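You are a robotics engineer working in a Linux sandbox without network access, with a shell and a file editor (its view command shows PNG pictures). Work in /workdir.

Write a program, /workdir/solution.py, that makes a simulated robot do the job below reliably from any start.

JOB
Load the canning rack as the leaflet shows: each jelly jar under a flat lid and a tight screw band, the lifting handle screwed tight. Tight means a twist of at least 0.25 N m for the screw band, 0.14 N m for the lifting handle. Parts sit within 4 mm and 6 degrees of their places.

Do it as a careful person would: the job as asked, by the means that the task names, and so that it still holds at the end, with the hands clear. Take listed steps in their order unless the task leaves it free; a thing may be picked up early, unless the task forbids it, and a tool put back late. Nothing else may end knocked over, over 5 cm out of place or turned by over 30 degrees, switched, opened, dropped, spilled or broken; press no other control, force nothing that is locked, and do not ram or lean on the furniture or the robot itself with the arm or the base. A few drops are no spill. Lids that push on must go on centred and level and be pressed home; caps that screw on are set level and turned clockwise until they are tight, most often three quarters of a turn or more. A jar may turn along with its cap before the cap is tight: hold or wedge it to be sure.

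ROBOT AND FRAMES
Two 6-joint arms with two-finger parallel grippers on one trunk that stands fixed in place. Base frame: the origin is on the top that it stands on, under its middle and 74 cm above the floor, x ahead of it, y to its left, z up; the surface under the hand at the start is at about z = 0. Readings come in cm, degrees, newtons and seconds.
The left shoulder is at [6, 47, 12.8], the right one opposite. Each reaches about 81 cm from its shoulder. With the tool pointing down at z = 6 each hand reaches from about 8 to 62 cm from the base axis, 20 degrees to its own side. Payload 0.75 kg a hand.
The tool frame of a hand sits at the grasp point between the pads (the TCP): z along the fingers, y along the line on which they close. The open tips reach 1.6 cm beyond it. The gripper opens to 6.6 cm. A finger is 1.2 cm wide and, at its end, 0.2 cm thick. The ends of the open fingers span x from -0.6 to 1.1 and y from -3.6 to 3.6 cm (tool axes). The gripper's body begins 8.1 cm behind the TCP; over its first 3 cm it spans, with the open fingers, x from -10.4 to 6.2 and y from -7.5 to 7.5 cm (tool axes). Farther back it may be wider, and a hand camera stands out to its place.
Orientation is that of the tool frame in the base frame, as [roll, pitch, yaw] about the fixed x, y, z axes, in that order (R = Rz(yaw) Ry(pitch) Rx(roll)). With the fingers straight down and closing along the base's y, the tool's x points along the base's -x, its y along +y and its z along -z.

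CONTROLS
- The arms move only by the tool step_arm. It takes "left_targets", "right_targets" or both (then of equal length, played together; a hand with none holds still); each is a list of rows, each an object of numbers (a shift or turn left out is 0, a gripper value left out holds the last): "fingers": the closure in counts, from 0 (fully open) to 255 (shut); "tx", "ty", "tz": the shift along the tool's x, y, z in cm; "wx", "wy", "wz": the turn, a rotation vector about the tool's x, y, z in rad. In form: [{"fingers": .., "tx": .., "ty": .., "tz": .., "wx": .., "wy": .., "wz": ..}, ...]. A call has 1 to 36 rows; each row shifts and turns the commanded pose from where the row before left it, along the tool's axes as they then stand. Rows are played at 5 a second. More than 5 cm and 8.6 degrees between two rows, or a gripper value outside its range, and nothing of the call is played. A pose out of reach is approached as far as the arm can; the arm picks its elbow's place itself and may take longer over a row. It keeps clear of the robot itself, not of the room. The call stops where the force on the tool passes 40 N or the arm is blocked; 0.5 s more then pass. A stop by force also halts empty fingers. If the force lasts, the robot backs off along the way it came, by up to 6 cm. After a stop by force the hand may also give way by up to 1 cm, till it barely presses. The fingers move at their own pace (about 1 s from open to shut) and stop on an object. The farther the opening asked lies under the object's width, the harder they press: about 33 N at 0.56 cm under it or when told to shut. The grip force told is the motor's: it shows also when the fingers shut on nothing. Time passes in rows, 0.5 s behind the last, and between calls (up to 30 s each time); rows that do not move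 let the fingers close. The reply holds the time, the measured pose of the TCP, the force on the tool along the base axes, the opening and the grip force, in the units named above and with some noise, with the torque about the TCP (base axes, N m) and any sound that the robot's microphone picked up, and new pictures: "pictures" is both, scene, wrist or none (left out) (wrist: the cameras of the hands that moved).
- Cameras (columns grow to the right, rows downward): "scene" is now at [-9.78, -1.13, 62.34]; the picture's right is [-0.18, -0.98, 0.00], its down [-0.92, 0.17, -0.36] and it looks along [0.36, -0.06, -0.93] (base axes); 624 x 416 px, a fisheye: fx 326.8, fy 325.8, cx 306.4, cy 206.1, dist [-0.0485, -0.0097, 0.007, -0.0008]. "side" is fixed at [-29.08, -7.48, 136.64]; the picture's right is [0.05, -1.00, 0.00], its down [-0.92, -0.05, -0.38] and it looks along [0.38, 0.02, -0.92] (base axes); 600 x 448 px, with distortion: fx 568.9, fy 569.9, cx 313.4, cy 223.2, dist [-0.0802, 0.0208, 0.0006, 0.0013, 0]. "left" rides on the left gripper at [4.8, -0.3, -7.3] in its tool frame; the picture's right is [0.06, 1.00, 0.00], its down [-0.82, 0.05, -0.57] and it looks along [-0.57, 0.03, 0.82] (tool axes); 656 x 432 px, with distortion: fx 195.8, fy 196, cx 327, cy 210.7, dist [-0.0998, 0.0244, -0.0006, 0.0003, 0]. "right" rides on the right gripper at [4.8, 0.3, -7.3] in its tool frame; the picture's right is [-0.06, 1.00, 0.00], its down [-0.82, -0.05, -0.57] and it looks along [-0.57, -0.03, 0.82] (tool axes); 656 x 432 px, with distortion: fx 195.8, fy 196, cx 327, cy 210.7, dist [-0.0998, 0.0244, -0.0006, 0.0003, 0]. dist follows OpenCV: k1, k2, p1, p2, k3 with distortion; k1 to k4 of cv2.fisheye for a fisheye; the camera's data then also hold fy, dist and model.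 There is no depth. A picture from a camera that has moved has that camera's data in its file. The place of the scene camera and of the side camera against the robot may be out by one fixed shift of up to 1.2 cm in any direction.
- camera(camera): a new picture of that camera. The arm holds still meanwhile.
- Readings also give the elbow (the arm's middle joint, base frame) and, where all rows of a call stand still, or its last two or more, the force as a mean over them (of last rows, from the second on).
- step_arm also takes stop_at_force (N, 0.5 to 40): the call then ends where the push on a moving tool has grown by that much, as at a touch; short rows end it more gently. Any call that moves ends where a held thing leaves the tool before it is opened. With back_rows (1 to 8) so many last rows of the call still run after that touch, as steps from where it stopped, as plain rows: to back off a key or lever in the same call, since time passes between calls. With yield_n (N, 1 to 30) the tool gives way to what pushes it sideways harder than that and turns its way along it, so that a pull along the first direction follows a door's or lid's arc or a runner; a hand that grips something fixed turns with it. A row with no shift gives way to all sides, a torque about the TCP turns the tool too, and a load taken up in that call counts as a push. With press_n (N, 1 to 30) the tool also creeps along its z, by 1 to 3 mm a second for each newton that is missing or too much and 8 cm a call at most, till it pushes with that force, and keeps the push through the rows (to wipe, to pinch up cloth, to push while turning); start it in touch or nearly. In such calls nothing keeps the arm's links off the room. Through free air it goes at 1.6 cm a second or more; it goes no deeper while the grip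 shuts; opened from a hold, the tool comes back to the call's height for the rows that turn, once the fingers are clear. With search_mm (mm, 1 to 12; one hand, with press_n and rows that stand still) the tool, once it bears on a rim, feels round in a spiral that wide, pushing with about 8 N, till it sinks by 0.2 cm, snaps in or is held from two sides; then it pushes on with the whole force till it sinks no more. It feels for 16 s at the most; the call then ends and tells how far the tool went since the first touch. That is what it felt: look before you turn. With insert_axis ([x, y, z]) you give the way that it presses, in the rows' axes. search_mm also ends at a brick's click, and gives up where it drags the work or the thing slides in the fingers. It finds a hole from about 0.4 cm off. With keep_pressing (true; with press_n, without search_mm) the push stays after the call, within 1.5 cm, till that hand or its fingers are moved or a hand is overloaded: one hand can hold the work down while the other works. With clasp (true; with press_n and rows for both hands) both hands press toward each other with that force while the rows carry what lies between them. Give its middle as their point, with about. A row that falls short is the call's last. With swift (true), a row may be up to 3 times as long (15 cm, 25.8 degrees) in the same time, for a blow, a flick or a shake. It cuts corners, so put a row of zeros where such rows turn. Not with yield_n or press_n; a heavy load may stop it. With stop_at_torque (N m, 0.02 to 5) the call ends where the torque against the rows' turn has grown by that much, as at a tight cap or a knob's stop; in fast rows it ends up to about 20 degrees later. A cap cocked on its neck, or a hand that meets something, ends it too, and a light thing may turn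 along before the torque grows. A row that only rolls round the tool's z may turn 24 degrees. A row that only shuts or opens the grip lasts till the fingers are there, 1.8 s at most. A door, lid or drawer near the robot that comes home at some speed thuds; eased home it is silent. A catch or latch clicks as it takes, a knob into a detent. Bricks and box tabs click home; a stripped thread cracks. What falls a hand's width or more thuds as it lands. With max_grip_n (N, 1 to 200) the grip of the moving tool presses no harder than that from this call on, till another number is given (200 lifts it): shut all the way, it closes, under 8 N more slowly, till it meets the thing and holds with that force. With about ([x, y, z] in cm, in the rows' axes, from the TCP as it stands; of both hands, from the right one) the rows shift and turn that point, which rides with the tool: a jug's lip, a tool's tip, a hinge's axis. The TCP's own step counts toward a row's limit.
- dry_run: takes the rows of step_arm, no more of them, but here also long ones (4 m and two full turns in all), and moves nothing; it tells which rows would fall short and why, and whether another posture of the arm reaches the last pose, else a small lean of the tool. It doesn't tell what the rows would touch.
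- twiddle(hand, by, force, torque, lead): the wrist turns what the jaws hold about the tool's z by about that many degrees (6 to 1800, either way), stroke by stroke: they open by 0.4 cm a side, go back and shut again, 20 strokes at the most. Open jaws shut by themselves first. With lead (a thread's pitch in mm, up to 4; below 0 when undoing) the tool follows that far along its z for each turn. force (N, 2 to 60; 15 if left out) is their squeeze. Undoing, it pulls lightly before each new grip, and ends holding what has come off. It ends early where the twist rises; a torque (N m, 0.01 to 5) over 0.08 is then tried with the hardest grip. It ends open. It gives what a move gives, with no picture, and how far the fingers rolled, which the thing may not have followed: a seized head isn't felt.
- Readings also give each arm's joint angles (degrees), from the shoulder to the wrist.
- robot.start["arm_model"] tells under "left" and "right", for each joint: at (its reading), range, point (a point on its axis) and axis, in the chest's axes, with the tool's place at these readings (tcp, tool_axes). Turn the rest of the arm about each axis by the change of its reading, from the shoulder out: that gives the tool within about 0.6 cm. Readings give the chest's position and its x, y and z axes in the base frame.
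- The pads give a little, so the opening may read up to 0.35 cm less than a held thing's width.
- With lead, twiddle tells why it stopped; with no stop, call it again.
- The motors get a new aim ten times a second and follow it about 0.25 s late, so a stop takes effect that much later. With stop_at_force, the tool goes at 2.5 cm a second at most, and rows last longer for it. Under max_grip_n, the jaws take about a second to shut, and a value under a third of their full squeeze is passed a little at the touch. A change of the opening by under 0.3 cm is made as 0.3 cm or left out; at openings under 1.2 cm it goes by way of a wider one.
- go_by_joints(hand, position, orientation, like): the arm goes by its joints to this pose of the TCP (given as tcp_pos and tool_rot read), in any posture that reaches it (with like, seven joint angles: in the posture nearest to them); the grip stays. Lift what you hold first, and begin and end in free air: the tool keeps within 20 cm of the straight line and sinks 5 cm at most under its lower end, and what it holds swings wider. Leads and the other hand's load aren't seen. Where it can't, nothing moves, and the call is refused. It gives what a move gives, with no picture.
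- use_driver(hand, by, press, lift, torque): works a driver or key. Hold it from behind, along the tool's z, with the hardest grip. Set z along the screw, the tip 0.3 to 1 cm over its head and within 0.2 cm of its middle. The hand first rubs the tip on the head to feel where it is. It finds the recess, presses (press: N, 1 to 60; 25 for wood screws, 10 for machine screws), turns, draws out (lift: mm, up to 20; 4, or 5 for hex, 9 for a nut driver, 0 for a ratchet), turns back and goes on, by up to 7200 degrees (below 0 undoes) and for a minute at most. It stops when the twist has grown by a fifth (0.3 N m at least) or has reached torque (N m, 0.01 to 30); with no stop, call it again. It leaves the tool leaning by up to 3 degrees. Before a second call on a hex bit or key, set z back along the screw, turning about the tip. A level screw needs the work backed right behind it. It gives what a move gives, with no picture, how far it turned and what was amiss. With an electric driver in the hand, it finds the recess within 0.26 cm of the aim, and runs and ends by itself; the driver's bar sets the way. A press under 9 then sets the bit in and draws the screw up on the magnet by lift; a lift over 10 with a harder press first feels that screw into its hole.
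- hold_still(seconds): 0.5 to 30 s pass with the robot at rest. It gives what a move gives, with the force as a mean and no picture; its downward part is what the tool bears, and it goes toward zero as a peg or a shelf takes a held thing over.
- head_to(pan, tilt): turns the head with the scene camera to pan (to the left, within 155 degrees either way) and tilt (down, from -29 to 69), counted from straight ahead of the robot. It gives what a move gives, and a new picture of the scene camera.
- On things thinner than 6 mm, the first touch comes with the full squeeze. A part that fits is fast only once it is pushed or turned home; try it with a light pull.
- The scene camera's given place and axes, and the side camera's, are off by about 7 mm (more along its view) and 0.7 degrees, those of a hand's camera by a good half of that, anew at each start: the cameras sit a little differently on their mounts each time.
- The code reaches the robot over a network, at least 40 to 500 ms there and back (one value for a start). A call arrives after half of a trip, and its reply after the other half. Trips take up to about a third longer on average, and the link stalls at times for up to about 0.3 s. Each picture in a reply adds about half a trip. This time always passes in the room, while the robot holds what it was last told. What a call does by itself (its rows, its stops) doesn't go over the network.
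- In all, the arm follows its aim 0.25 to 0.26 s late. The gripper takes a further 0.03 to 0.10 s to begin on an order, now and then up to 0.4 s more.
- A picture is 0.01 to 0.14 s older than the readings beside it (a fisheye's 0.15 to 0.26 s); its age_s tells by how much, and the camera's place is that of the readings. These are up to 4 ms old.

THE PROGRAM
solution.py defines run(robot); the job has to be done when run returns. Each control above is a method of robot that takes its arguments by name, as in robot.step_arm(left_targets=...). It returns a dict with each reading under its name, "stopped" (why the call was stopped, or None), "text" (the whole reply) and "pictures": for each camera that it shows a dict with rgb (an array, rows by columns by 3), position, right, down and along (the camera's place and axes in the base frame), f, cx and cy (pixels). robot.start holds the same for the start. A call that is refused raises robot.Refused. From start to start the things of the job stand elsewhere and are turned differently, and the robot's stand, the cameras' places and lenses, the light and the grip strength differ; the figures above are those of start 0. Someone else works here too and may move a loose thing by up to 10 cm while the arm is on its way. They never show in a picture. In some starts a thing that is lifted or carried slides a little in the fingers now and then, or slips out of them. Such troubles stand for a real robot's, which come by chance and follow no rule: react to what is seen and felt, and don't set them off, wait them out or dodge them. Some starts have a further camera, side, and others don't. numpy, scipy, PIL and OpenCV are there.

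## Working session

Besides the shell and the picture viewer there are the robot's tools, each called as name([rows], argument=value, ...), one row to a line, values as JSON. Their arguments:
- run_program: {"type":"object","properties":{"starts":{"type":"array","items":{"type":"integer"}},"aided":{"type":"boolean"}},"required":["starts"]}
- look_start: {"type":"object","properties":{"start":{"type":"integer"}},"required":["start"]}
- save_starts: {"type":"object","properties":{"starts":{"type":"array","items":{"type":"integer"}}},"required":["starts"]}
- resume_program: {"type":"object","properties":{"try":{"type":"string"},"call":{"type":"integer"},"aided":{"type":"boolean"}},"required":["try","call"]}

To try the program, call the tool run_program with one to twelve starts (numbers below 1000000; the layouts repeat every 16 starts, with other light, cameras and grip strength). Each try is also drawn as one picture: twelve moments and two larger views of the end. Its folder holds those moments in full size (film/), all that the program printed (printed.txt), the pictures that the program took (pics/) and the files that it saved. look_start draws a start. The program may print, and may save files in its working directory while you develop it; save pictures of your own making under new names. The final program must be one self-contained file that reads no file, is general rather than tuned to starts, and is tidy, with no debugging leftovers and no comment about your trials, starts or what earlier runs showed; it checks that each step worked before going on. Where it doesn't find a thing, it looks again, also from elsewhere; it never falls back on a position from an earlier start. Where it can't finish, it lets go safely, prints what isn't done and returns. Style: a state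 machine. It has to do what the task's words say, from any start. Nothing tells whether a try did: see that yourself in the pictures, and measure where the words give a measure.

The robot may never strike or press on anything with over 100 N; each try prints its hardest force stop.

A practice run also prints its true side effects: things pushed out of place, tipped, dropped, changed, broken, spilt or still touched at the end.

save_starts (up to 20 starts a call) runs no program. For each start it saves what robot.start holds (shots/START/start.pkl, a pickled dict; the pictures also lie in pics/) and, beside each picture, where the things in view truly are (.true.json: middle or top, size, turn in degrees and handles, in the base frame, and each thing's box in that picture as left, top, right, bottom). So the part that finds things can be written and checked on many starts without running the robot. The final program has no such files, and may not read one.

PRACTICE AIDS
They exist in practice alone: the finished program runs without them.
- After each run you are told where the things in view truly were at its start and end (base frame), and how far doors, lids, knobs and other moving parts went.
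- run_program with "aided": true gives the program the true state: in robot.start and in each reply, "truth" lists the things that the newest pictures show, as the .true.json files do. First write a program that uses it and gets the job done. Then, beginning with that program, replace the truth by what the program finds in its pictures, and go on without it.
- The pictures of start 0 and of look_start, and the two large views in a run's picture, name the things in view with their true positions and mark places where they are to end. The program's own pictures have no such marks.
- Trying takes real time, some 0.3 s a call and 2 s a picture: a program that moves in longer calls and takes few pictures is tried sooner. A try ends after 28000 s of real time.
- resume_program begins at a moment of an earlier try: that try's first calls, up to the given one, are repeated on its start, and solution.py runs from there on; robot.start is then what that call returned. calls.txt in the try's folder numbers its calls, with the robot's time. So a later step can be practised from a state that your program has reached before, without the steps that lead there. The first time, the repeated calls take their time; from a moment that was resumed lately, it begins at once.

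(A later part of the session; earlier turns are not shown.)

```bash
cd /workdir; cat src/f_job.py
```

```text
# ---------------------------------------------------------------- the job

class Job:
    """The state machine: each state is a method that returns the next state."""

    def __init__(self, robot):
        self.robot = robot
        self.calibration = Calibration()
        self.arms = [Arm(robot, side, self.calibration) for side in ("left", "right")]
        self.room = Room(self.calibration, [arm.shoulder for arm in self.arms])
        self.calibrated, self.screwed, self.tight = set(), set(), set()
        self.arm = self.thing = self.number = self.spot = None
        self.state, self.troubles = self.survey, 0

    def step(self):
        try:
            self.state = self.state()
        except Trouble as trouble:
            print(f"{self.state.__name__}: {trouble}")
            self.troubles += 1
            self.state = self.recover if self.troubles <= MAX_TROUBLES else self.give_up

    # ------------------------------------------------------------ getting about

    def other(self, arm):
        return self.arms[arm is self.arms[0]]

    def cruising_height(self, arm):
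        depth = TIP if arm.load is None else max(TIP, -(outline_of(arm.load) @ arm.R[2]).min())
        return self.room.ceiling() + 1.5 + depth

    def room_along(self, arm, path):
        return self.room.clearance([arm.model.tool(q) for q in path], load=arm.load)

    def travel(self, arm, p, R):
        """Takes a hand up, over everything and down to a pose."""
        height = self.cruising_height(arm)
        if arm.p[2] < height - 0.5:
            above = at_height(arm.p, height)
            arm.move(above, arm.eased(above, arm.R))
        over = at_height(p, max(p[2], height))
        R_over = arm.eased(over, R)
        path = arm.arc(over, R_over)
        if self.room_along(arm, path) < 1:
            detour = []
            for end, turned in ((arm.p, arm.R), (over, R), (None, R_over)):
                point = over if end is None else arm.polar(arm.bearing(end), 30, max(end[2], 16))
                detour += arm.arc(point, turned, detour[-1] if detour else None)
            path = max(path, detour, key=lambda way: self.room_along(arm, way))
        if self.room_along(arm, path) < -0.5:
            raise Trouble(f"the {arm.side} hand finds no clear way")
        arm.follow(path + (arm.line(p, arm.eased(p, R), 1.5, path[-1]) if p[2] < height else []))

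    def park_pose(self, arm):
        return arm.polar(0, 28, 22), facing(0)

    def park(self, arm):
        p, R = self.park_pose(arm)
        if np.linalg.norm(arm.p - p) > 2 or angle_between(arm.R, R) > 10 * DEG:
            if lean(-arm.R[:, 2]) > 30 * DEG:
                self.swing(arm, p, R)
            else:
                self.travel(arm, p, R)

    def swing(self, arm, p, R):
        """Changes between upright and slanting poses, by way of a higher one if need be."""
        ways = [arm.swing(p, R)]
        for point in (arm.polar(arm.bearing(p), 35, 26), arm.polar(arm.bearing(arm.p), 35, 26)):
            for turned in (arm.R, R):
                first = arm.swing(point, rot_z(arm.bearing(point) - arm.bearing(p if turned is R else arm.p)) @ turned)
                ways.append(first + arm.swing(p, R, first[-1]))
        path = max(ways, key=lambda way: min(self.room_along(arm, way), 1.5))
        if self.room_along(arm, path) < -0.5:
            raise Trouble(f"the {arm.side} hand finds no clear way")
        arm.follow(path)

    def take_over(self, arm):
        self.park(self.other(arm))
        self.arm = arm

    def withdraw(self, arm, distance):
        """Opens the hand and draws it back along its fingers."""
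        arm.relax()
        arm.release()
        arm.move(arm.p - distance * arm.R[:, 2], arm.R, step=0.8)

    # ------------------------------------------------------------ looking

    def refresh(self, view, centre):
        """Brings the loose parts round centre up to date from a view."""
        found = find_things(view, self.room, centre, 16)
        stale = [thing for thing in self.room.things if gap(thing.middle, centre) < 14 and view.shows(thing)]
        kept = [thing for thing in self.room.things if thing not in stale]
        self.room.things = found + [thing for thing in kept if all(gap(thing.middle, new.middle) > 3 for new in found)]

    def spot_again(self, arm, thing):
        """Looks for a loose part where it was last seen, and measures it."""
        view = arm.look()
        self.refresh(view, thing.middle)
        alike = [other for other in self.room.things if other.kind is thing.kind and gap(other.middle, thing.middle) < 14]
        if not alike:
            raise Trouble(f"the {thing.kind.name} is no longer there")
        nearest = min(alike, key=lambda other: gap(other.middle, thing.middle))
        if gap(nearest.middle, thing.middle) < 4:
            measured = measure(view, nearest)
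            if measured is None:
                raise Trouble(f"the {thing.kind.name} is not clear to see")
            nearest.p, nearest.axis = measured.p, measured.axis
        return nearest

    def view_place(self, arm, number):
        """Looks at a place of the rack from beside it, so that nothing held hides it."""
        target = self.room.place(number)
        for turn in np.array([160, -160, 120, -120, 80, -80]) * DEG:
            heading = arm.bearing(target) + turn
            p, R = at_height(target + 4.5 * towards(heading), self.cruising_height(arm) + 1.5), facing(heading)
            if self.room.clearance([(p, arm.eased(p, R))], load=arm.load) > 1:
                self.travel(arm, p, R)
                view = arm.look()
                self.calibration.loosen_rack(0.15, 0.5 * DEG)
                yield view, arm.check_rack(view)

    def see_part(self, arm, kind, number, guess=None):
        """Measures a part in the rack and notes where it is; None if it isn't there."""
        for view, _ in islice(self.view_place(arm, number), 3):
            thing = measure(view, guess or self.room.part(kind, number), free_height=True)
            if thing is not None:
                self.room.record(kind, number, thing)
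                return thing
        return None

    def see_load(self, arm, view):
        if abs(arm.opening - arm.load.kind.width) > 0.5:
            raise Trouble(f"the {arm.load.kind.name} has left the fingers")
        arm.load = measure_held(view, arm) or arm.load

    # ------------------------------------------------------------ gripping and setting down

    def grip(self, arm, thing, p, R, width):
        arm.settle(p - R[:, 2] * ((p - arm.p) @ R[:, 2]), R, across=0.12, along=0.5)
        if arm.creep(p, R) > 0.35:
            raise Trouble(f"the fingers met something at the {thing.kind.name}")
        arm.set_fingers(0, max_grip_n=thing.kind.squeeze)
        if abs(arm.opening - width) > 0.35:
            raise Trouble(f"the fingers did not get the {thing.kind.name}")
        arm.load = thing.relative(arm.p, arm.R)
        arm.load.p[1] = arm.load.axis[1] = 0

    def grip_from_above(self, arm, thing, heading):
        p, R = top_pose(thing, heading)
        self.travel(arm, at_height(p, thing.p[2] + thing.kind.height + TIP + 1), R)
        self.grip(arm, thing, p, R, thing.kind.width)

    def held_pose(self, arm, point, heading):
        """The pose in which the load stands upright with its underside at point."""
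        R = facing(heading)
        R = turn_onto(R @ arm.load.axis, UP) @ R
        return point - R @ arm.load.p, R

    def set_down(self, arm, point, heading, entry):
        """Lowers the load onto point, lined up from the height entry on; tells how far above it stopped."""
        self.travel(arm, *self.held_pose(arm, at_height(point, entry + 1.5), heading))
        self.see_load(arm, arm.look())
        p, R = self.held_pose(arm, at_height(point, entry + 0.5), heading)
        arm.move(p, R, step=0.5)
        arm.settle(p, R)
        return arm.creep(*self.held_pose(arm, point - 0.1 * UP, heading), step=0.45) - 0.1

    def wind_back(self, arm):
        """Grips a part that is being screwed on anew, crosswise to the last grip so as to centre it."""
        load = arm.load
        arm.bear_down(0)
        arm.release(min(load.kind.width + 1.5, FULL_OPENING))
        arm.roll_to(arm.aim[5] - 270 * DEG)
        arm.set_fingers(0, max_grip_n=load.kind.squeeze)
        if abs(arm.opening - load.kind.width) > 0.35:
            raise Trouble(f"the fingers did not get the {load.kind.name}")
        arm.load = load

    # ------------------------------------------------------------ states

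    def survey(self):
        """Finds the rack, the loose parts and what else stands about, with the arms out of the way."""
        for arm in sorted(self.arms, key=lambda arm: -arm.sign * arm.p[1]):
            self.park(arm)
        scene = View(self.robot.head_to(pan=0, tilt=62)["pictures"]["scene"])
        rack = find_rack(scene)
        if rack is None:
            raise Trouble("the rack is not to be seen")
        if gap(rack, self.calibration.rack) > 2.5:
            self.calibration.put_rack(rack)
            self.calibrated.clear()
        self.room.scenery = find_scenery(scene, self.room)
        self.room.things = find_things(scene, self.room, np.array([25, 0]), np.array([35, 70]))
        return self.choose if len(self.calibrated) == 2 else self.calibrate

    def calibrate(self):
        """Lets each hand look at the rack's holes and at its own fingers."""
        for arm in sorted(set(self.arms) - self.calibrated, key=lambda arm: gap(arm.shoulder, self.calibration.rack)):
            self.take_over(arm)
            views, sightings = [], 0
            for short, aside, z, turn, pitch in CALIBRATION_POSES:
                rack = self.calibration.rack
                bearing = arm.bearing(rack)
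                p = arm.polar(bearing, min(gap(rack, arm.shoulder) - short, 52 - short), z)
                self.travel(arm, p + aside * towards(bearing + np.pi / 2), facing(bearing + turn * DEG, pitch * DEG))
                views.append(arm.look())
                sightings += arm.check_rack(views[-1])
                if sightings >= 4 and arm.model.add_fingers(views, arm.opening):
                    self.calibrated.add(arm)
                    break
            else:
                raise Trouble(f"the {arm.side} hand does not see the rack well")
        return self.choose

    def choose(self):
        """Picks the next step in the leaflet's order."""
        room = self.room
        for kind in (JAR, LID, BAND, HANDLE):
            numbers = [4] if kind is HANDLE else range(4)
            self.number = next((n for n in numbers if (kind, n) in room.racked and (kind, n) not in self.screwed), None)
            if kind in (BAND, HANDLE) and self.number is not None:
                return self.screw_band if kind is BAND else self.screw_handle
            empty = [n for n in numbers if (kind, n) not in room.racked]
            if empty:
                return self.assign(kind, empty)
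            if kind is BAND and len(self.tight) < 4:
                self.number = min(set(numbers) - self.tight)
                return self.tighten_band
        return self.finish

    def arms_for(self, kind, number):
        target = Thing(kind, at_height(self.room.place(number), TOUCH_Z[kind]))
        return [arm for arm in self.arms if self.room.can_grip(arm, target)]

    def assign(self, kind, empty):
        """Pairs a loose part with an empty place, so that few parts have to change hands."""
        things = [thing for thing in self.room.things if thing.kind is kind]
        if not things:
            raise Trouble(f"no {kind.name} is to be seen")
        if kind is HANDLE and not things[0].upright:
            return self.stand_handle
        takers = [[arm for arm in self.arms if self.room.can_grip(arm, thing, spare=0)] for thing in things]
        setters = [self.arms_for(kind, number) for number in empty]
        cost = np.array([[gap(thing.p, self.calibration.rack) + (0 if set(take) & set(put) else 100 if take else 1000)
                          for put in setters] for thing, take in zip(things, takers)])
        pairs = zip(*linear_sum_assignment(cost))
        row, column = min(pairs, key=lambda pair: cost[pair] - 150 * (len(takers[pair[0]]) == 2))
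        self.thing, self.number = things[row], empty[column]
        if not takers[row] or not setters[column]:
            raise Trouble(f"a {kind.name} or its place is out of reach")
        both = [arm for arm in takers[row] if arm in setters[column]]
        self.take_over(min(both or takers[row], key=lambda arm: gap(arm.shoulder, self.room.place(self.number))))
        return self.fetch

    def fetch(self):
        """Picks up the chosen part, after seeing it twice in the same place."""
        arm, thing, heading = self.arm, self.thing, None
        for height in (4.0, 1.0, 1.0, 1.0, 1.0):
            liked = 0.0 if heading is None else wrap(heading - arm.bearing(thing.p))
            heading = self.room.plan_grip(arm, thing, liked)
            if heading is None or not thing.upright:
                raise Trouble(f"the {thing.kind.name} cannot be gripped where it is")
            p, R = top_pose(thing, heading)
            z = thing.p[2] + thing.kind.height + TIP + 1
            self.travel(arm, at_height(p, z if height == 1 else max(z + 2, self.cruising_height(arm))), R)
            before, thing = thing.p.copy(), self.spot_again(arm, thing)
            if gap(thing.p, before) > 4:
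                self.thing = thing
                return self.fetch
            if height == 1 and gap(thing.p, before) < 0.4:
                break
        self.room.things.remove(thing)
        self.grip(arm, thing, *top_pose(thing, heading), thing.kind.width)
        arm.move(arm.p + 2 * UP, arm.R, step=0.7)
        return self.put_in_rack if arm in self.arms_for(thing.kind, self.number) else self.relay

    def put_on_table(self, arm, spot):
        kind = arm.load.kind
        heading = self.room.plan_grip(arm, spot)
        if self.set_down(arm, spot.p, heading, 0.3) > 0.5:
            raise Trouble(f"the {kind.name} does not come down on the table")
        self.withdraw(arm, kind.height - kind.grip + TIP + 1)
        self.room.things.append(spot)

    def relay(self):
        """Sets the part down where the other hand can take it."""
        spot = self.room.plan_spot(self.arm.load.kind, self.arms)
        if spot is None:
            raise Trouble("there is no room to pass a part on")
        self.put_on_table(self.arm, spot)
        return self.choose

    def put_in_rack(self):
        """Sets the held part on its place in the rack."""
        arm, kind, number = self.arm, self.arm.load.kind, self.number
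        below = {LID: JAR, BAND: LID}.get(kind)
        for view, rack_seen in self.view_place(arm, number):
            self.see_load(arm, view)
            seen = below and measure(view, self.room.part(below, number))
            if seen:
                self.room.record(below, number, seen)
            if seen or (rack_seen and not below):
                break
        else:
            raise Trouble(f"the place for the {kind.name} is not to be seen")
        point = at_height(seen.p if below else self.room.place(number), TOUCH_Z[kind])
        liked = -160 * DEG if kind in (JAR, LID) and wrap(heading_of(-arm.R[:, 0]) - arm.bearing(point)) < 0 else 160 * DEG
        heading = self.room.plan_grip(arm, Thing(kind, point), liked, spare=-0.5)
        entry = {JAR: CUP_Z, HANDLE: STUD_Z}.get(kind, TOUCH_Z[LID] + 0.3)
        if heading is None or self.set_down(arm, point, heading, entry) > 0.5:
            raise Trouble(f"the {kind.name} does not come down on its place")
        self.room.record(kind, number, Thing(kind, point))
        if kind in (BAND, HANDLE):
            return self.screw_band if kind is BAND else self.screw_handle
        self.withdraw(arm, kind.height - kind.grip + TIP + 1)
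        seen = self.see_part(arm, kind, number)
        if seen is None or gap(seen.p, point) > 0.5 or abs(seen.p[2] - point[2]) > 0.4:
            del self.room.racked[kind, number]
            raise Trouble(f"the {kind.name} does not sit in its place")
        return self.choose

    def regrip(self, kind):
        """Takes hold of a part in the rack from above, with the wrist wound back."""
        arm = min(self.arms, key=lambda arm: gap(arm.shoulder, self.room.place(self.number)))
        self.take_over(arm)
        thing = self.see_part(arm, kind, self.number)
        heading = thing and self.room.plan_grip(arm, thing, 160 * DEG, spare=-0.5)
        if heading is None:
            raise Trouble(f"the {kind.name} in the rack cannot be gripped")
        self.grip_from_above(arm, thing, heading)

    def screw_band(self):
        """Runs a band down its thread with one hand, pressing so that the jar does not turn along."""
        if self.arm.load is None:
            self.regrip(BAND)
        arm = self.arm
        for stroke in range(4):
            if stroke:
                self.wind_back(arm)
            arm.bear_down(BAND_PRESS)
            height = arm.p[2]
            arm.roll_to(JOINT_HIGH[5])
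            if stroke and height - arm.p[2] < 0.35:
                break
        self.withdraw(arm, 2.5)
        seen = self.see_part(arm, BAND, self.number)
        if seen is None:
            del self.room.racked[BAND, self.number]
            raise Trouble("the band is not on its jar")
        self.screwed.add((BAND, self.number))
        return self.choose

    def tighten_band(self):
        """One hand holds the jar while the other twists its band tight."""
        near = min(self.arms, key=lambda arm: gap(arm.shoulder, self.room.place(self.number)))
        self.take_over(near)
        band = self.see_part(near, BAND, self.number)
        if band is None:
            raise Trouble("the band is not to be seen on its jar")
        plan = self.room.plan_two_hands(self.arms, band.p)
        if plan is None:
            raise Trouble("there is no room to hold the jar")
        (holder, *hold), (turner, heading, elevation) = plan
        self.park(near)
        jar = self.room.part(JAR, self.number)
        self.reach_in(holder, jar, *side_pose(at_height(band.p, HOLD_Z), *hold))
        point = at_height(band.p, TURN_Z)
        self.reach_in(turner, band, *side_pose(point, heading + SWEEP, elevation))
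        for stroke in range(MAX_STROKES):
            if self.twist_against(holder, turner, point, heading, elevation):
                self.tight.add(self.number)
                break
            turner.relax()
            turner.release()
            p, R = side_pose(point, heading + SWEEP, elevation)
            turner.follow([turner.model.joints(*side_pose(point, heading, elevation)), turner.model.joints(p, R)])
            self.grip(turner, band, p, R, BAND.width)
        for arm in (turner, holder):
            self.withdraw(arm, 6)
            arm.move(arm.p + 8 * UP, arm.R)
            self.park(arm)
        if self.number not in self.tight:
            raise Trouble("the band does not get tight")
        return self.choose

    def reach_in(self, arm, thing, p, R):
        high, behind, near, _ = way_in(p, R)
        self.swing(arm, *high)
        arm.move(*behind)
        arm.move(*near, step=1.0)
        self.grip(arm, thing, p, R, thing.kind.width)

    def twist_against(self, holder, turner, point, heading, elevation):
        """One short sweep of the turning hand; tells whether both hands then feel a tight band."""
        for turn in np.linspace(SWEEP, -SWEEP, 5)[1:]:
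            reply = turner.follow([turner.model.joints(*side_pose(point, heading + turn, elevation))], rest=2, free=False)
            holder.read(reply)
            if -holder.moment[2] > HOLDER_TWIST and turner.moment[2] > TURNER_TWIST:
                return True
        return False

    def stand_handle(self):
        """Takes the lying handle by its rod and stands it on the table, so that it can be held by its knob."""
        handle = next(thing for thing in self.room.things if thing.kind is HANDLE)
        for height in (9.0, 4.0, 4.0, 4.0, 4.0):
            plan = self.room.plan_rod_grip(self.arms, handle)
            if plan is None:
                raise Trouble("the handle cannot be gripped")
            arm, p, R = plan
            self.take_over(arm)
            self.travel(arm, p + height * UP, R)
            before, handle = handle.middle, self.spot_again(arm, handle)
            if handle.upright or gap(handle.middle, before) > 4:
                return self.choose
            if height < 5 and gap(handle.middle, before) < 0.4:
                break
        arm, p, R = self.room.plan_rod_grip([arm], handle)
        self.room.things.remove(handle)
        self.grip(arm, handle, p, R, ROD_WIDTH)
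        arm.move(arm.p + 2 * UP, arm.R, step=0.7)
        setters = self.arms_for(HANDLE, 4)
        plan = self.room.plan_standing(arm, arm.load, arm if arm in setters else self.other(arm))
        if plan is None:
            raise Trouble("there is no room to stand the handle up")
        spot, p, R = plan
        arm.move(at_height(arm.p, 17), arm.eased(at_height(arm.p, 17), arm.R))
        self.swing(arm, p + 9 * UP, R)
        arm.move(p + 1.2 * UP, R)
        arm.settle(p + 1.2 * UP, R)
        arm.creep(p - 0.5 * UP, R, step=0.3)
        self.withdraw(arm, 6)
        self.room.things.append(spot)
        arm.move(arm.p + 8 * UP, arm.R)
        self.park(arm)
        return self.choose

    def screw_handle(self):
        """Screws the handle onto the stud till the twist rises, pressing so that the rack does not turn along."""
        if self.arm.load is None:
            self.regrip(HANDLE)
        arm, stiff = self.arm, 0
        arm.bear_down(HANDLE_PRESS)
        for _ in range(MAX_HANDLE_STEPS):
            if arm.aim[5] > JOINT_HIGH[5] - 5 * DEG:
                self.wind_back(arm)
                arm.bear_down(HANDLE_PRESS)
            arm.roll_to(min(arm.aim[5] + (8 if stiff else 18) * DEG, JOINT_HIGH[5]))
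            if arm.moment[2] > HANDLE_TWIST:
                self.withdraw(arm, 3.5)
                self.screwed.add((HANDLE, 4))
                return self.choose
            stiff = stiff + 1 if arm.moment[2] > 0.6 * HANDLE_TWIST else 0
            if stiff > 5:
                break
            if stiff:
                arm.bear_down(HANDLE_PRESS + stiff)
        raise Trouble("the handle does not get tight")

    def recover(self):
        """Frees both hands, then starts again from a fresh look at the table."""
        for arm in self.arms:
            if arm.load is not None and abs(arm.opening - arm.load.kind.width) < 0.5 and arm.p[2] > 0:
                pass
            if arm.opening < FULL_OPENING - 0.3 or arm.p[2] < 12:
                self.withdraw(arm, 4)
        return self.survey

    def finish(self):
        for arm in self.arms:
            self.park(arm)
        print("The rack is loaded.")

    def give_up(self):
        print("Not done.")


def run(robot):
    job = Job(robot)
    while job.state:
        job.step()
```

```bash
cd /workdir; for f in dev/harness.py dev/cfg.py dev/log.py dev/cheat.py dev/data.py dev/show.py dev/evalf.py dev/evalm.py dev/load.py build.sh dev/layouts.py dev/plantest2.py; do echo "=== $f"; cat $f; done; ls runs
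```

```text
=== dev/harness.py
RESUME = None
VERBOSE = True
STOP_AT = None
G = {}
def say(*a):
    if VERBOSE: print('   ', G['robot'].n, *a)
def plain(t): return None if t is None else (t.kind.name, t.p.copy(), t.axis.copy())
KIND = {k.name: k for k in (JAR, LID, BAND, HANDLE)}
def unplain(t): return None if t is None else Thing(KIND[t[0]], t[1], t[2])
def freeze(v, job):
    if isinstance(v, Thing): return ('@thing', plain(v), next((i for i, t in enumerate(job.room.things) if t is v), None))
    if isinstance(v, Kind): return ('@kind', v.name)
    if isinstance(v, Arm): return ('@arm', job.arms.index(v))
    if callable(v) and hasattr(v, '__self__'): return ('@state', v.__name__)
    if isinstance(v, (list, set, tuple)): return ('@' + type(v).__name__, [freeze(x, job) for x in v])
    if isinstance(v, dict): return ('@dict', [(freeze(a, job), freeze(b, job)) for a, b in v.items()])
    return v
def thaw(v, job, things=None):
    if not (isinstance(v, tuple) and v and isinstance(v[0], str) and v[0][0] == '@'): return v
    t = v[0][1:]
    if t == 'thing': return things[v[2]] if things and v[2] is not None else unplain(v[1])
    if t == 'kind': return KIND[v[1]]
    if t == 'arm': return job.arms[v[1]]
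    if t == 'state': return getattr(job, v[1])
    if t == 'dict': return {thaw(a, job, things): thaw(b, job, things) for a, b in v[1]}
    return dict(list=list, set=set, tuple=tuple)[t](thaw(x, job, things) for x in v[1])
def snapshot(job):
    f = lambda o, skip: {k: freeze(v, job) for k, v in vars(o).items() if k not in skip and not isinstance(v, View)}
    return dict(job=f(job, ('robot', 'calibration', 'arms', 'room')), room=f(job.room, ('calibration',)), cal=(job.calibration.x.copy(), job.calibration.P.copy()),
                arms=[f(a, ('robot', 'model')) for a in job.arms], mounts=[(a.model.mount_p, a.model.mount_R) for a in job.arms], start=G['start'])
def restore(robot, path):
    st = pickle.load(open(path, 'rb')); now = robot.start; robot.start = G['start'] = st['start']; job = Job(robot)
    job.calibration.x, job.calibration.P = st['cal']
    for k, v in st['room'].items(): setattr(job.room, k, thaw(v, job))
    for k, v in st['job'].items(): setattr(job, k, thaw(v, job, job.room.things))
    for a, d, m in zip(job.arms, st['arms'], st['mounts']):
        for k, v in d.items(): setattr(a, k, thaw(v, job))
        a.model.mount_p, a.model.mount_R = m; a.read(now)
    robot.n = int(path.split('_')[-1][:-4]); return job
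_look = Arm.look
def look(arm):
    v = _look(arm); v.n = arm.robot.n; v.truth = arm.robot.truth
    import sys as _s; tag = _s._getframe(1).f_code.co_name
    arm.robot.note('view', dict(tag=tag, state=G['job'].state.__name__, side=arm.side, p=v.p, R=v.R, tool=(arm.p, arm.R), opening=arm.opening, q=arm.q, x=arm.model.calibration.x.copy(),
                                mount=arm.model.mount(), load=plain(arm.load), number=G['job'].number), None)
    return v
Arm.look = look
_check = Arm.check_rack
def check_rack(arm, view):
    ok = _check(arm, view); c = arm.model.calibration
    arm.robot.note('placed', dict(p=view.p, R=view.R, tool=(arm.p, arm.R), ok=ok, x=c.x.copy()), None)
    say('rack', ok, c.rack[:2], '%.1f' % (c.rack_turn / DEG)); return ok
Arm.check_rack = check_rack
_settle = Arm.settle
def settle(arm, p, R, *a, **k):
    n, e0 = arm.robot.n, arm.p - p; _settle(arm, p, R, *a, **k)
    say('settle', arm.side, p, 'from', e0, 'to', arm.p - p, 'tilt %.1f' % (angle_between(R, arm.R) / DEG), 'calls', arm.robot.n - n)
Arm.settle = settle
_creep = Arm.creep
def creep(arm, p, R, *a, **k):
    ok = _creep(arm, p, R, *a, **k); say('creep', ok, p, 'miss', arm.p - p, 'F', arm.force); return ok
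Arm.creep = creep
_fingers = Arm.set_fingers
def set_fingers(arm, opening, **k):
    p = arm.p; _fingers(arm, opening, **k)
    if opening < 1: say('grip', arm.side, arm.opening, arm.robot.last[arm.side + '_gripper_force'], 'moved', arm.p - p, 'M', arm.moment)
Arm.set_fingers = set_fingers
def run(robot):
    robot = G['robot'] = Logged(robot)
    G['start'] = {k: ({c: dict(p, rgb=p['rgb'][:4, :4]) for c, p in v.items()} if k == 'pictures' else v) for k, v in robot.start.items()}
    job = G['job'] = restore(robot, RESUME) if RESUME else Job(robot)
    if RESUME and 'prepare' in globals(): prepare(job)
    while job.state:
        name = job.state.__name__
        if name not in ('choose',):
            print(robot.n, 't=%.0f' % robot.time, name, job.arm and job.arm.side, job.thing and job.thing.kind.name, job.number, flush=True)
        pickle.dump(snapshot(job), open('state_%d.pkl' % robot.n, 'wb'))
        if STOP_AT and STOP_AT(job): print('STOP_AT'); return
        try:
            job.step()
        except Exception:
            print(traceback.format_exc()); return
    print('END calls', robot.n, 'time', robot.time, 'troubles', job.troubles)
=== dev/cfg.py
_roll = Arm.roll_to
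def roll_to(arm, angle):
    _roll(arm, angle); say('roll q6 %.0f' % (arm.q[5] / DEG), arm.p, 'F', arm.force, 'M', arm.moment, 'open', arm.opening)
Arm.roll_to = roll_to
_bear = Arm.bear_down
def bear_down(arm, f):
    p = arm.p; _bear(arm, f); say('bear', p, '->', arm.p, 'F', arm.force)
Arm.bear_down = bear_down
_follow = Arm.follow
def follow(arm, path, rest=0, free=True):
    r = _follow(arm, path, rest, free)
    if rest == 2: say('two hands', arm.moment, r[G['job'].other(arm).side + '_moment'], 'F', arm.force)
    return r
Arm.follow = follow
MAX_TROUBLES = 4
MAX_STROKES = 6
=== dev/log.py


# ================================================================ DEV HARNESS
import pickle, time, traceback, io, copy
np.set_printoptions(precision=2, suppress=True, linewidth=200)
class Logged:
    def __init__(s, robot, n=0):
        s._r = robot; s.start = robot.start; s.Refused = robot.Refused; s._f = open('log.pkl', 'wb'); s.n = n
        s.truth = robot.start.get('truth'); s.time = 0; s.note('start', {}, robot.start)
    def note(s, name, k, o):
        if o:
            o = {a: b for a, b in o.items() if a != 'text'}
            o['pictures'] = {c: {a: b for a, b in p.items() if a != 'rgb'} for c, p in (o.get('pictures') or {}).items()}
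        pickle.dump((name, k, o, s.n), s._f); s._f.flush()
    def __getattr__(s, n):
        if n.startswith('__'): raise AttributeError(n)
        def f(**k):
            o = getattr(s._r, n)(**k); s.n += 1; s.note(n, k, o); s.time = o.get('time', s.time); s.last = o
            if o.get('pictures'): s.truth = o.get('truth')
            odd = {x: o[x] for x in o if x not in ('text', 'pictures', 'truth', 'stopped') and not x.startswith(('left_', 'right_', 'chest', 'head', 'time')) and 'joints allow' not in x}
            if odd or o.get('stopped'): print('      !', s.n, o.get('stopped'), odd)
            return o
        return f
def readlog(d):
    out = []
    with open(d + '/log.pkl', 'rb') as f:
        while True:
            try: out.append(pickle.load(f))
            except (EOFError, pickle.UnpicklingError): return out
=== dev/cheat.py
NAMES = {'homemade jelly jar': JAR, 'flat lid': LID, 'screw band': BAND, 'lifting handle': HANDLE}
def thing_from(t):
    k = NAMES[t['name']]; c = np.array(t['centre'])
    if t['tilt'] > 20 and k is not HANDLE: say('TILTED', t['name'], t['centre'], t['tilt'])
    if t['tilt'] > 45 and t['tilt'] < 135: ax = towards(t['yaw'] * DEG); return Thing(k, c - ax * k.height / 2, ax)
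    return Thing(k, at_height(c, (t['foot_top_z'][0] + c[2] - k.height / 2) / 2))
def true(name): return [t for t in G['robot'].truth if t['name'] == name]
def find_rack(view):
    t = true('canning rack')[0]; c = G['job'].calibration
    if not G['job'].calibrated:
        c.x[c.RACK] = [*t['centre'][:2], wrap(t['yaw'] * DEG, np.pi / 2)]; c.P[c.RACK, c.RACK] = np.array([.03, .03, .3 * DEG]) ** 2
    return np.array(t['centre'])
def find_scenery(view, room):
    out = []
    for t in G['robot'].truth:
        a = t['yaw'] * DEG; u = towards(a); n = towards(a + np.pi / 2); c = np.array(t['centre'])
        if t['name'] == 'leaflet':
            if n[0] < 0: n = -n
            out += [(*(c + u * s + n * (-9.65 + d + 1.5))[:2], 1.7, h) for s in np.arange(-20, 21, 2) for d, h in ((0, 6), (2, 12), (4, 18), (6, 27))]
        if t['name'] == 'lid board': out += [(*(c + u * s)[:2], 3.1, 0.7) for s in np.arange(-13, 14, 2)]
    return out
def find_things(view, room, centre, half):
    out = [thing_from(t) for t in G['robot'].truth if t['name'] in NAMES]
    return [t for t in out if gap(t.middle, room.calibration.rack) > 10.5 and np.all(np.abs(t.middle[:2] - centre[:2]) < half)]
def measure(view, thing, free_height=False):
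    T = [t for t in G['robot'].truth if NAMES.get(t['name']) is thing.kind and gap(t['centre'], thing.middle) < 2]
    if not T: return None
    t = min(T, key=lambda t: gap(t['centre'], thing.middle)); say('truth', t['name'], t['centre'], 'yaw', t['yaw'], 'tilt', t['tilt'], 'expected', thing.middle); return thing_from(t)
def measure_held(view, arm):
    w = arm.load.carried(arm.p, arm.R)
    T = [t for t in G['robot'].truth if NAMES.get(t['name']) is w.kind and np.linalg.norm(t['centre'] - w.middle) < 3]
    if not T: return None
    d = arm.R.T @ (T[0]['centre'] - w.middle); say('held off', d, 'tilt', T[0]['tilt'], 'vs %.1f' % (lean(w.axis) / DEG))
    return Thing(w.kind, arm.load.p + d * [1, 0, 1] * (np.abs(d) > 0.2), arm.load.axis)
=== dev/data.py
import sys, os, glob, json, pickle
sys.path.insert(0,'/workdir')
exec(open('/workdir/core.py').read()); exec(open('/workdir/dev/log.py').read())
NAMES = {'homemade jelly jar': JAR, 'flat lid': LID, 'screw band': BAND, 'lifting handle': HANDLE}
KIND = {k.name: k for k in (JAR, LID, BAND, HANDLE)}
def records(d):
    """one dict per picture taken in a run"""
    L = readlog(d); files = sorted(glob.glob(d + '/pics/*.png'), key=lambda f: (int(os.path.basename(f).split('_')[0]), f))
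    files = [f for f in files if not os.path.basename(f).startswith('000_')]
    out = []; i = 0; x = None
    for name, k, o, n in L[1:]:
        if name == 'view':
            out[-1].update(k); x = k['x']; continue
        if name == 'placed':
            out[-1].update(k); x = k['x']; continue
        if o and o.get('pictures'):
            for cam, pic in o['pictures'].items():
                f = files[i]; i += 1
                assert f.endswith(cam + '.png'), (f, cam, n)
                out.append(dict(file=f, cam=cam, pic=pic, truth=o.get('truth'), n=n, run=d, tag='scene' if cam == 'scene' else None, x=x))
    return out
def view_of(r):
    pic = dict(r['pic'], rgb=cv2.imread(r['file'])[..., ::-1]); v = View(pic)
    if 'p' in r:
        v.p, v.R = r['p'], r['R']; p, R = r['mount']
        for solid in finger_solids(r['opening']):
            corners = np.clip(v.pixels((solid - p) @ R), -3000, 3000).astype(np.int32)
            cv2.fillConvexPoly(v.blind, cv2.convexHull(corners), 1.0)
    v.truth = r['truth']; return v
def all_records(pattern='/workdir/runs/018_*'):
    return [r for d in sorted(glob.glob(pattern)) for r in records(d)]
if __name__ == '__main__':
    from collections import Counter
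    R = all_records(); print(len(R)); print(Counter((r['tag'], r.get('state'), r.get('load') and r['load'][0]) for r in R))
    print(R[0]['truth'][:3]); print([t['name'] for t in R[0]['truth']])
=== dev/show.py
import subprocess,sys
exec(open('/workdir/dev/data.py').read().split("if __name__")[0])
def mont(fs, cols=4, scale=0.7, out='/tmp/m.png'): subprocess.run(['python3','/workdir/mont.py',out,str(cols),str(scale)]+list(fs))
def painted(v):
    c=v.colours; out=np.zeros(v.rgb.shape,np.float32)
    for m,col in ((c.table,(60,120,60)),(c.purple,(255,0,255)),(c.gold,(0,220,255)),(c.wood,(0,80,200)),(c.metal,(255,200,150)),(c.paper,(0,55,105))): out+=m[...,None]*np.array(col)
    return np.clip(out,0,255).astype(np.uint8)
def thing_from(t):
    k = NAMES[t['name']]; c = np.array(t['centre'])
    if 45 < t['tilt'] < 135: ax = towards(t['yaw'] * DEG); return Thing(k, c - ax * k.height / 2, ax)
    return Thing(k, at_height(c, (t['foot_top_z'][0] + c[2] - k.height / 2) / 2))
def target(r):
    """the true thing that a hand view was aimed at"""
    p,Rt=r['tool']; T=[thing_from(t) for t in r['truth'] if t['name'] in NAMES]
    if r['tag']=='spot_again': 
        t=min(T,key=lambda t:gap(t.middle,p)); return t if gap(t.middle,p)<4 else None
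def overlay(v,things,f,zoom=4,half=70,col=(0,0,255)):
    c=v.project(things[0].middle).astype(int); im=np.pad(v.rgb[...,::-1].astype(np.uint8),((half,half),(half,half),(0,0)))
    c=np.clip(c,0,[v.rgb.shape[1]-1,v.rgb.shape[0]-1])
    im=cv2.resize(im[c[1]:c[1]+2*half,c[0]:c[0]+2*half],None,fx=zoom,fy=zoom,interpolation=cv2.INTER_CUBIC)
    for t,col in zip(things,((0,0,255),(255,255,0))):
        for q in (v.project(contour(t,v.p)[0])-c+half+0.5)*zoom: cv2.circle(im,(int(q[0]),int(q[1])),1,col,-1)
    cv2.imwrite(f,im); return f
=== dev/evalf.py
exec(open('/workdir/dev/show.py').read())
from collections import defaultdict
which=sys.argv[1]; pat=sys.argv[2] if len(sys.argv)>2 else '/workdir/runs/018_*'
def scenes():
    for r in all_records(pat):
        if r['tag']=='scene' and which=='scene' or r['tag']=='spot_again' and which=='hand':
            if r['run'].endswith('018_start103') and r['n']>726: continue
            yield r['file'],view_of(r),r['truth'],r
    if which=='shots':
        for d in sorted(glob.glob('/workdir/shots/1[01][0-9]')):
            st=pickle.load(open(d+'/start.pkl','rb')); f=glob.glob(d+'/pics/*scene.true.json')[0]
            yield f,View(st['pictures']['scene']),json.load(open(f))['things'],None
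SC={}; ALL=all_records(pat); D=defaultdict(list); t0=time.time(); n=0
for f,v,T,r in scenes():
    n+=1; rk=[t for t in T if t['name']=='canning rack']; rack=np.array(rk[0]['centre']) if rk else np.array([*r['x'][38:40],0])
    centre,half=(np.array([28,0]),np.array([38,70])) if which!='hand' else (r['tool'][0],16)
    if which!='hand':
        g=find_rack(v); D['rack'].append((gap(g,rack) if g is not None else 99,1)); sc=np.array(find_scenery(v,rack)); lf=([t for t in T if t['name']=='leaflet'] or [lf])[0]
        a=lf['yaw']*DEG; nn=towards(a+np.pi/2); nn*=np.sign(nn[0]); ft=sc[sc[:,3]==6,:2]-np.array(lf['centre'][:2])
        if D['rack'][-1][0]>2.5 or len(ft) and np.abs(ft@nn[:2]+9.65-1.5).max()>3: print('BAD',f,g,rack,np.abs(ft@nn[:2]+9.65-1.5).max())
        if len(ft): D['leaf'].append((np.abs(ft@nn[:2]+9.65-1.5).max(),np.ptp(ft@towards(a)[:2])))
        else: print('no leaflet',f)
        bd=([t for t in T if t['name']=='lid board'] or [bd])[0]; D['board'].append((max(gap(c,bd['centre']) for c in sc if c[3]<1)-15,(sc[:,3]<1).sum()))
    cols=list(Room.MAST[:2])+[(6,y,*z) for y in (47,-47) for z in ((9.5,2.5),(7,17))]+[(-7,y,4,15) for y in (47,-47)]+[(*rack[:2],PLATE_R+.5,2.5)]
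    if which!='hand': SC[r and r['run']]=[c for c in sc if c[3]>1]
    elif r['run'] not in SC: SC[r['run']]=[c for c in find_scenery(view_of([x for x in ALL if x['run']==r['run']][0]),rack) if c[3]>1]
    cols+=SC[r and r['run']]+[(*t['centre'][:2],3,7.7) for t in T if t['name'] in NAMES and gap(t['centre'],rack)<10]
    for x,y,rad,top in cols: v.hide(np.r_[CIRCLE,CIRCLE+top*UP/rad]*rad+[x,y,0])
    if which=='scene':
        for y in (47,-47): v.hide(np.array([34,y,22])+hand_shape()@facing(0).T*1.15)
    found=[t for t in find_things(v,centre,half) if gap(t.middle,rack)>11 and np.all(t.middle[:2]>TABLE_LOW) and np.all(t.middle[:2]<TABLE_HIGH)]
    true=[thing_from(t) for t in T if t['name'] in NAMES]; used=[]
    for t in true:
        if gap(t.middle,rack)<10: continue
        m=[x for x in found if x.kind is t.kind and gap(x.middle,t.middle)<3.5]; used+=m
        if m: D[t.kind.name].append((gap(m[0].middle,t.middle),m[0].score))
        if m and (m[0].axis@t.axis<0.98 or abs(m[0].p[2]-t.p[2])>.5): print('POSE',f[-32:],t.kind.name,t.p,t.axis,m[0].p,m[0].axis,'%.2f'%m[0].score)
        if not m and (which!='hand' or gap(t.middle,centre)<13 and v.shows(t)): print('MISS',f[-32:],t.kind.name,t.middle)
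    for x in found:
        if x not in used: D['false '+x.kind.name].append((x.score,x.score)); x.score>.45 and print('FALSE',f[-32:],x.kind.name,x.middle,'%.2f'%x.score)
print(n,'views %.1f s each'%((time.time()-t0)/n))
for k in sorted(D): x=np.array(D[k]); print(k,len(x),'err',np.percentile(x[:,0],[50,90,100]),'score',np.percentile(x[:,1],[0,10,50,100]))
=== dev/evalm.py
exec(open('/workdir/dev/show.py').read())
from collections import defaultdict
pat=sys.argv[1] if len(sys.argv)>1 else '/workdir/runs/018_*'
R=all_records(pat); rng=np.random.default_rng(0); D=defaultdict(list); bad=[]
_fit=fit_outline
def fit_outline(*a):
    global last; t=_fit(*a); last=(t,t.score if t else 0); return t
def note(key,v,r,t,m,e):
    D[key].append((*e,last[1],last[0].tint))
    if last[1]<0.3 or np.hypot(*e[:2])>0.3 or abs(e[2])>0.4: bad.append((key,r['file'],np.round(e,2),round(last[1],2),overlay(v,[last[0],t],'/tmp/b%d.png'%len(bad),zoom=2,half=75)))
t0=time.time(); exec(sys.argv[2] if len(sys.argv)>2 else ''); ONLY=os.environ.get('ONLY')
for r in R:
    if r['tag'] in (None,'scene','calibrate'): continue
    if r['run'].endswith('103') and r['n']>726: continue
    v=view_of(r); T=[thing_from(t) for t in r['truth'] if t['name'] in NAMES]
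    noise=lambda s:np.r_[rng.uniform(-s,s,2),0]
    if r['tag']=='spot_again':
        t=target(r)
        if t:
            fh=False
            m=measure(v,Thing(t.kind,t.p+noise(.7),rot_z(rng.uniform(-.08,.08))@t.axis),free_height=fh); note(('table',t.kind.name,t.upright,v.p[2]-t.p[2]-t.kind.height*t.upright<13),v,r,t,m,last[0].middle-t.middle)
    if r['tag']=='view_place':
        p,Rt=r['tool']; c=p+4.5*Rt[:,0]; on=[t for t in T if gap(t.p,c)<2.5 and not (r['load'] and t.kind.name==r['load'][0] and t.p[2]>8)]
        if on and not (r['load'] and r['load'][0] in('jar','handle')):
            t=max(on,key=lambda t:t.p[2]+t.kind.height); fh=not r['load'] and t.kind is not LID
            m=measure(v,Thing(t.kind,t.p+noise(.4)),free_height=fh); note(('rack',t.kind.name,fh),v,r,t,m,last[0].p-t.p)
    if r['tag']=='spot_again' and len(sys.argv)>3:
        for k in (JAR,LID,BAND,HANDLE):
            g=Thing(k,at_height(v.p+noise(7),rng.choice([0,1.5]) if k is LID else 0),towards(rng.uniform(0,7)) if k is HANDLE else UP)
            if k is HANDLE: g.p[2]=1.5
            if all(gap(g.middle,t.middle)>(2.5 if k is not HANDLE else 9) for t in T if t.kind is k):
                measure(v,g); D['FALSE',k.name].append((0,0,0,last[1],last[0].tint,)); 
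                if last[1]>.3 and last[0].tint>.3: bad.append(('false',r['file'],last[0].tint,last[1],overlay(v,[last[0]],'/tmp/b%d.png'%len(bad),zoom=2,half=75)))
    if r.get('load'):
        p,Rt=r['tool']; L=Thing(KIND[r['load'][0]],*r['load'][1:]); w=L.carried(p,Rt); tt=[t for t in r['truth'] if NAMES.get(t['name']) is L.kind and np.linalg.norm(t['centre']-w.middle)<2]
        if tt:
            m=measure_held(v,L,p,Rt); e=Rt.T@(last[0].middle-tt[0]['centre']); note(('held',L.kind.name,r['tag']),v,r,w,m,e)
            D['tilt',L.kind.name].append((lean(last[0].axis)/DEG-tt[0]['tilt'],*(Rt.T@(last[0].axis-w.axis)/DEG)[:2],last[1],0))
print('time %.0f'%(time.time()-t0))
for k in sorted(D,key=str):
    x=np.array(D[k])
    if not ONLY or k[1] in ONLY and k[0]!='tilt': print(k,len(x),'med',np.median(x[:,:3],0),'sd',x[:,:3].std(0),'max',np.abs(x[:,:3]).max(0),'share',np.percentile(x[:,3],[0,10,50,100]),'tint',np.percentile(x[:,4],[0,10,100]))
for b in bad[:24*(not ONLY)]: print(b[0],b[1][14:],*b[2:4])
if bad: mont([b[4] for b in bad[:24]],6,1)
=== dev/load.py
import sys, os; sys.path.insert(0,'/workdir')
exec(open('/workdir/core.py').read()); exec(open('/workdir/dev/log.py').read()); exec(open('/workdir/dev/harness.py').read().split("_look = Arm.look")[0])
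class FakeRobot:
    class Refused(Exception): pass
def job_at(d, n):
    L = readlog(d); r = FakeRobot()
    cur = dict(L[0][2])
    for name,k,o,m in L:
        if o and m <= n and 'left_tcp_pos' in o: cur = dict(cur, **o)
    r.start = cur
    job = restore(r, '%s/state_%d.pkl' % (d, n)); return job, L
=== build.sh
#!/bin/bash
# ./build.sh            -> final solution.py ;  ./build.sh dev/x.py ... -> with dev harness appended
cd /workdir
cat src/*.py > core.py
if [ $# -gt 0 ]; then cat core.py dev/log.py "$@" > solution.py; else cp core.py solution.py; fi
python3 -m py_compile solution.py && wc -l solution.py
=== dev/layouts.py
import sys,pickle; sys.path.insert(0,'/workdir/dev')
from views import *
ims=[]
for s in range(16):
    T=pickle.load(open(f'/workdir/shots/{s}/truth.pkl','rb'))
    k=3.2; im=np.full((270,450,3),235,np.uint8)
    P=lambda p:(int(225-p[1]*k),int(230-p[0]*k))
    for sh in ((6,47),(6,-47)):
        cv2.circle(im,P(sh),int(9*k),(60,60,60),-1); cv2.circle(im,P(sh),int(55*k),(150,150,150),1)
    cv2.circle(im,P((-3,0)),int(6*k),(60,60,60),-1)
    for t in T:
        c=np.array(t['centre'][:2]); a=t['yaw']*DEG; u=np.array([np.cos(a),np.sin(a)]); n=np.array([-u[1],u[0]])
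        nm=t['name']
        if nm=='canning rack':
            cv2.circle(im,P(c),int(10.1*k),(120,120,120),1)
            for i in (-1,1):
                for j in (-1,1): cv2.circle(im,P(c+4.6*(i*u+j*n)),int(3.1*k),(120,120,120),1)
        elif 'jar' in nm: cv2.circle(im,P(c),int(2.8*k),(120,0,120),-1)
        elif nm=='flat lid': cv2.circle(im,P(c),int(2.5*k),(255,0,0),2)
        elif nm=='screw band': cv2.circle(im,P(c),int(2.85*k),(0,170,220),2)
        elif 'handle' in nm: cv2.line(im,P(c-u*5.6),P(c+u*5.6),(0,0,255),2); cv2.circle(im,P(c+u*4.5),5,(0,0,0),-1)
        else:
            w,h=t['size'][0]/2,t['size'][1]/2
            cv2.polylines(im,[np.array([P(c+u*i*w+n*j*h) for i,j in((-1,-1),(1,-1),(1,1),(-1,1))])],True,(0,120,0),1)
    cv2.putText(im,str(s),(5,20),0,0.7,(0,0,0),2); cv2.rectangle(im,(0,0),(449,269),(0,0,0),1); ims.append(im)
tile(ims,'pics/layouts.png',4)
=== dev/plantest2.py
from plantest import *
for s in range(16):
    cal,arms,room=setup(s); t0=time.time(); line=f'{s:2d}'
    room.things=[t for t in room.things if t.kind is HANDLE]
    for k in range(4):
        for kind in (JAR,LID,BAND): room.record(kind,k,Thing(kind,at_height(cal.cup(k),SEAT_Z[kind])))
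    for k in range(4):
        pl=room.plan_two_hands(arms,cal.cup(k))
        if pl is None: line+=' | NONE'; continue
        (h,hh,he),(t,th,te)=pl; c=cal.cup(k); ph=side_pose(at_height(c,HOLD_Z),hh,he); sh=hand_shape(6.0)
        pts=[side_pose(at_height(c,TURN_Z),th+d,te) for d in(-SWEEP,SWEEP)]
        bt=cKDTree(np.concatenate([p+sh@R.T for p,R in pts])).query(ph[0]+sh@ph[1].T)[0].min()
        line+=' | %s %4.0f %2.0f %4.0f %2.0f (%.1f %.1f %.1f)'%(h.side[0],wrap(hh)/DEG,he/DEG,wrap(th-hh-np.pi)/DEG,te/DEG,room.clearance([ph],c),room.clearance(pts,c),bt)
    print(line,'%.1fs'%(time.time()-t0),flush=True)
002_start1
003_start0
004_start0
004_start14
004_start7
005_start14
006_start0
007_start0
008_start0
009_start0
010_start0
011_start0
012_start0
013_start0
015_start0
016_start0
017_start0
018_start100
018_start101
018_start102
018_start103
018_start104
018_start105
018_start106
018_start107
019_start0
```

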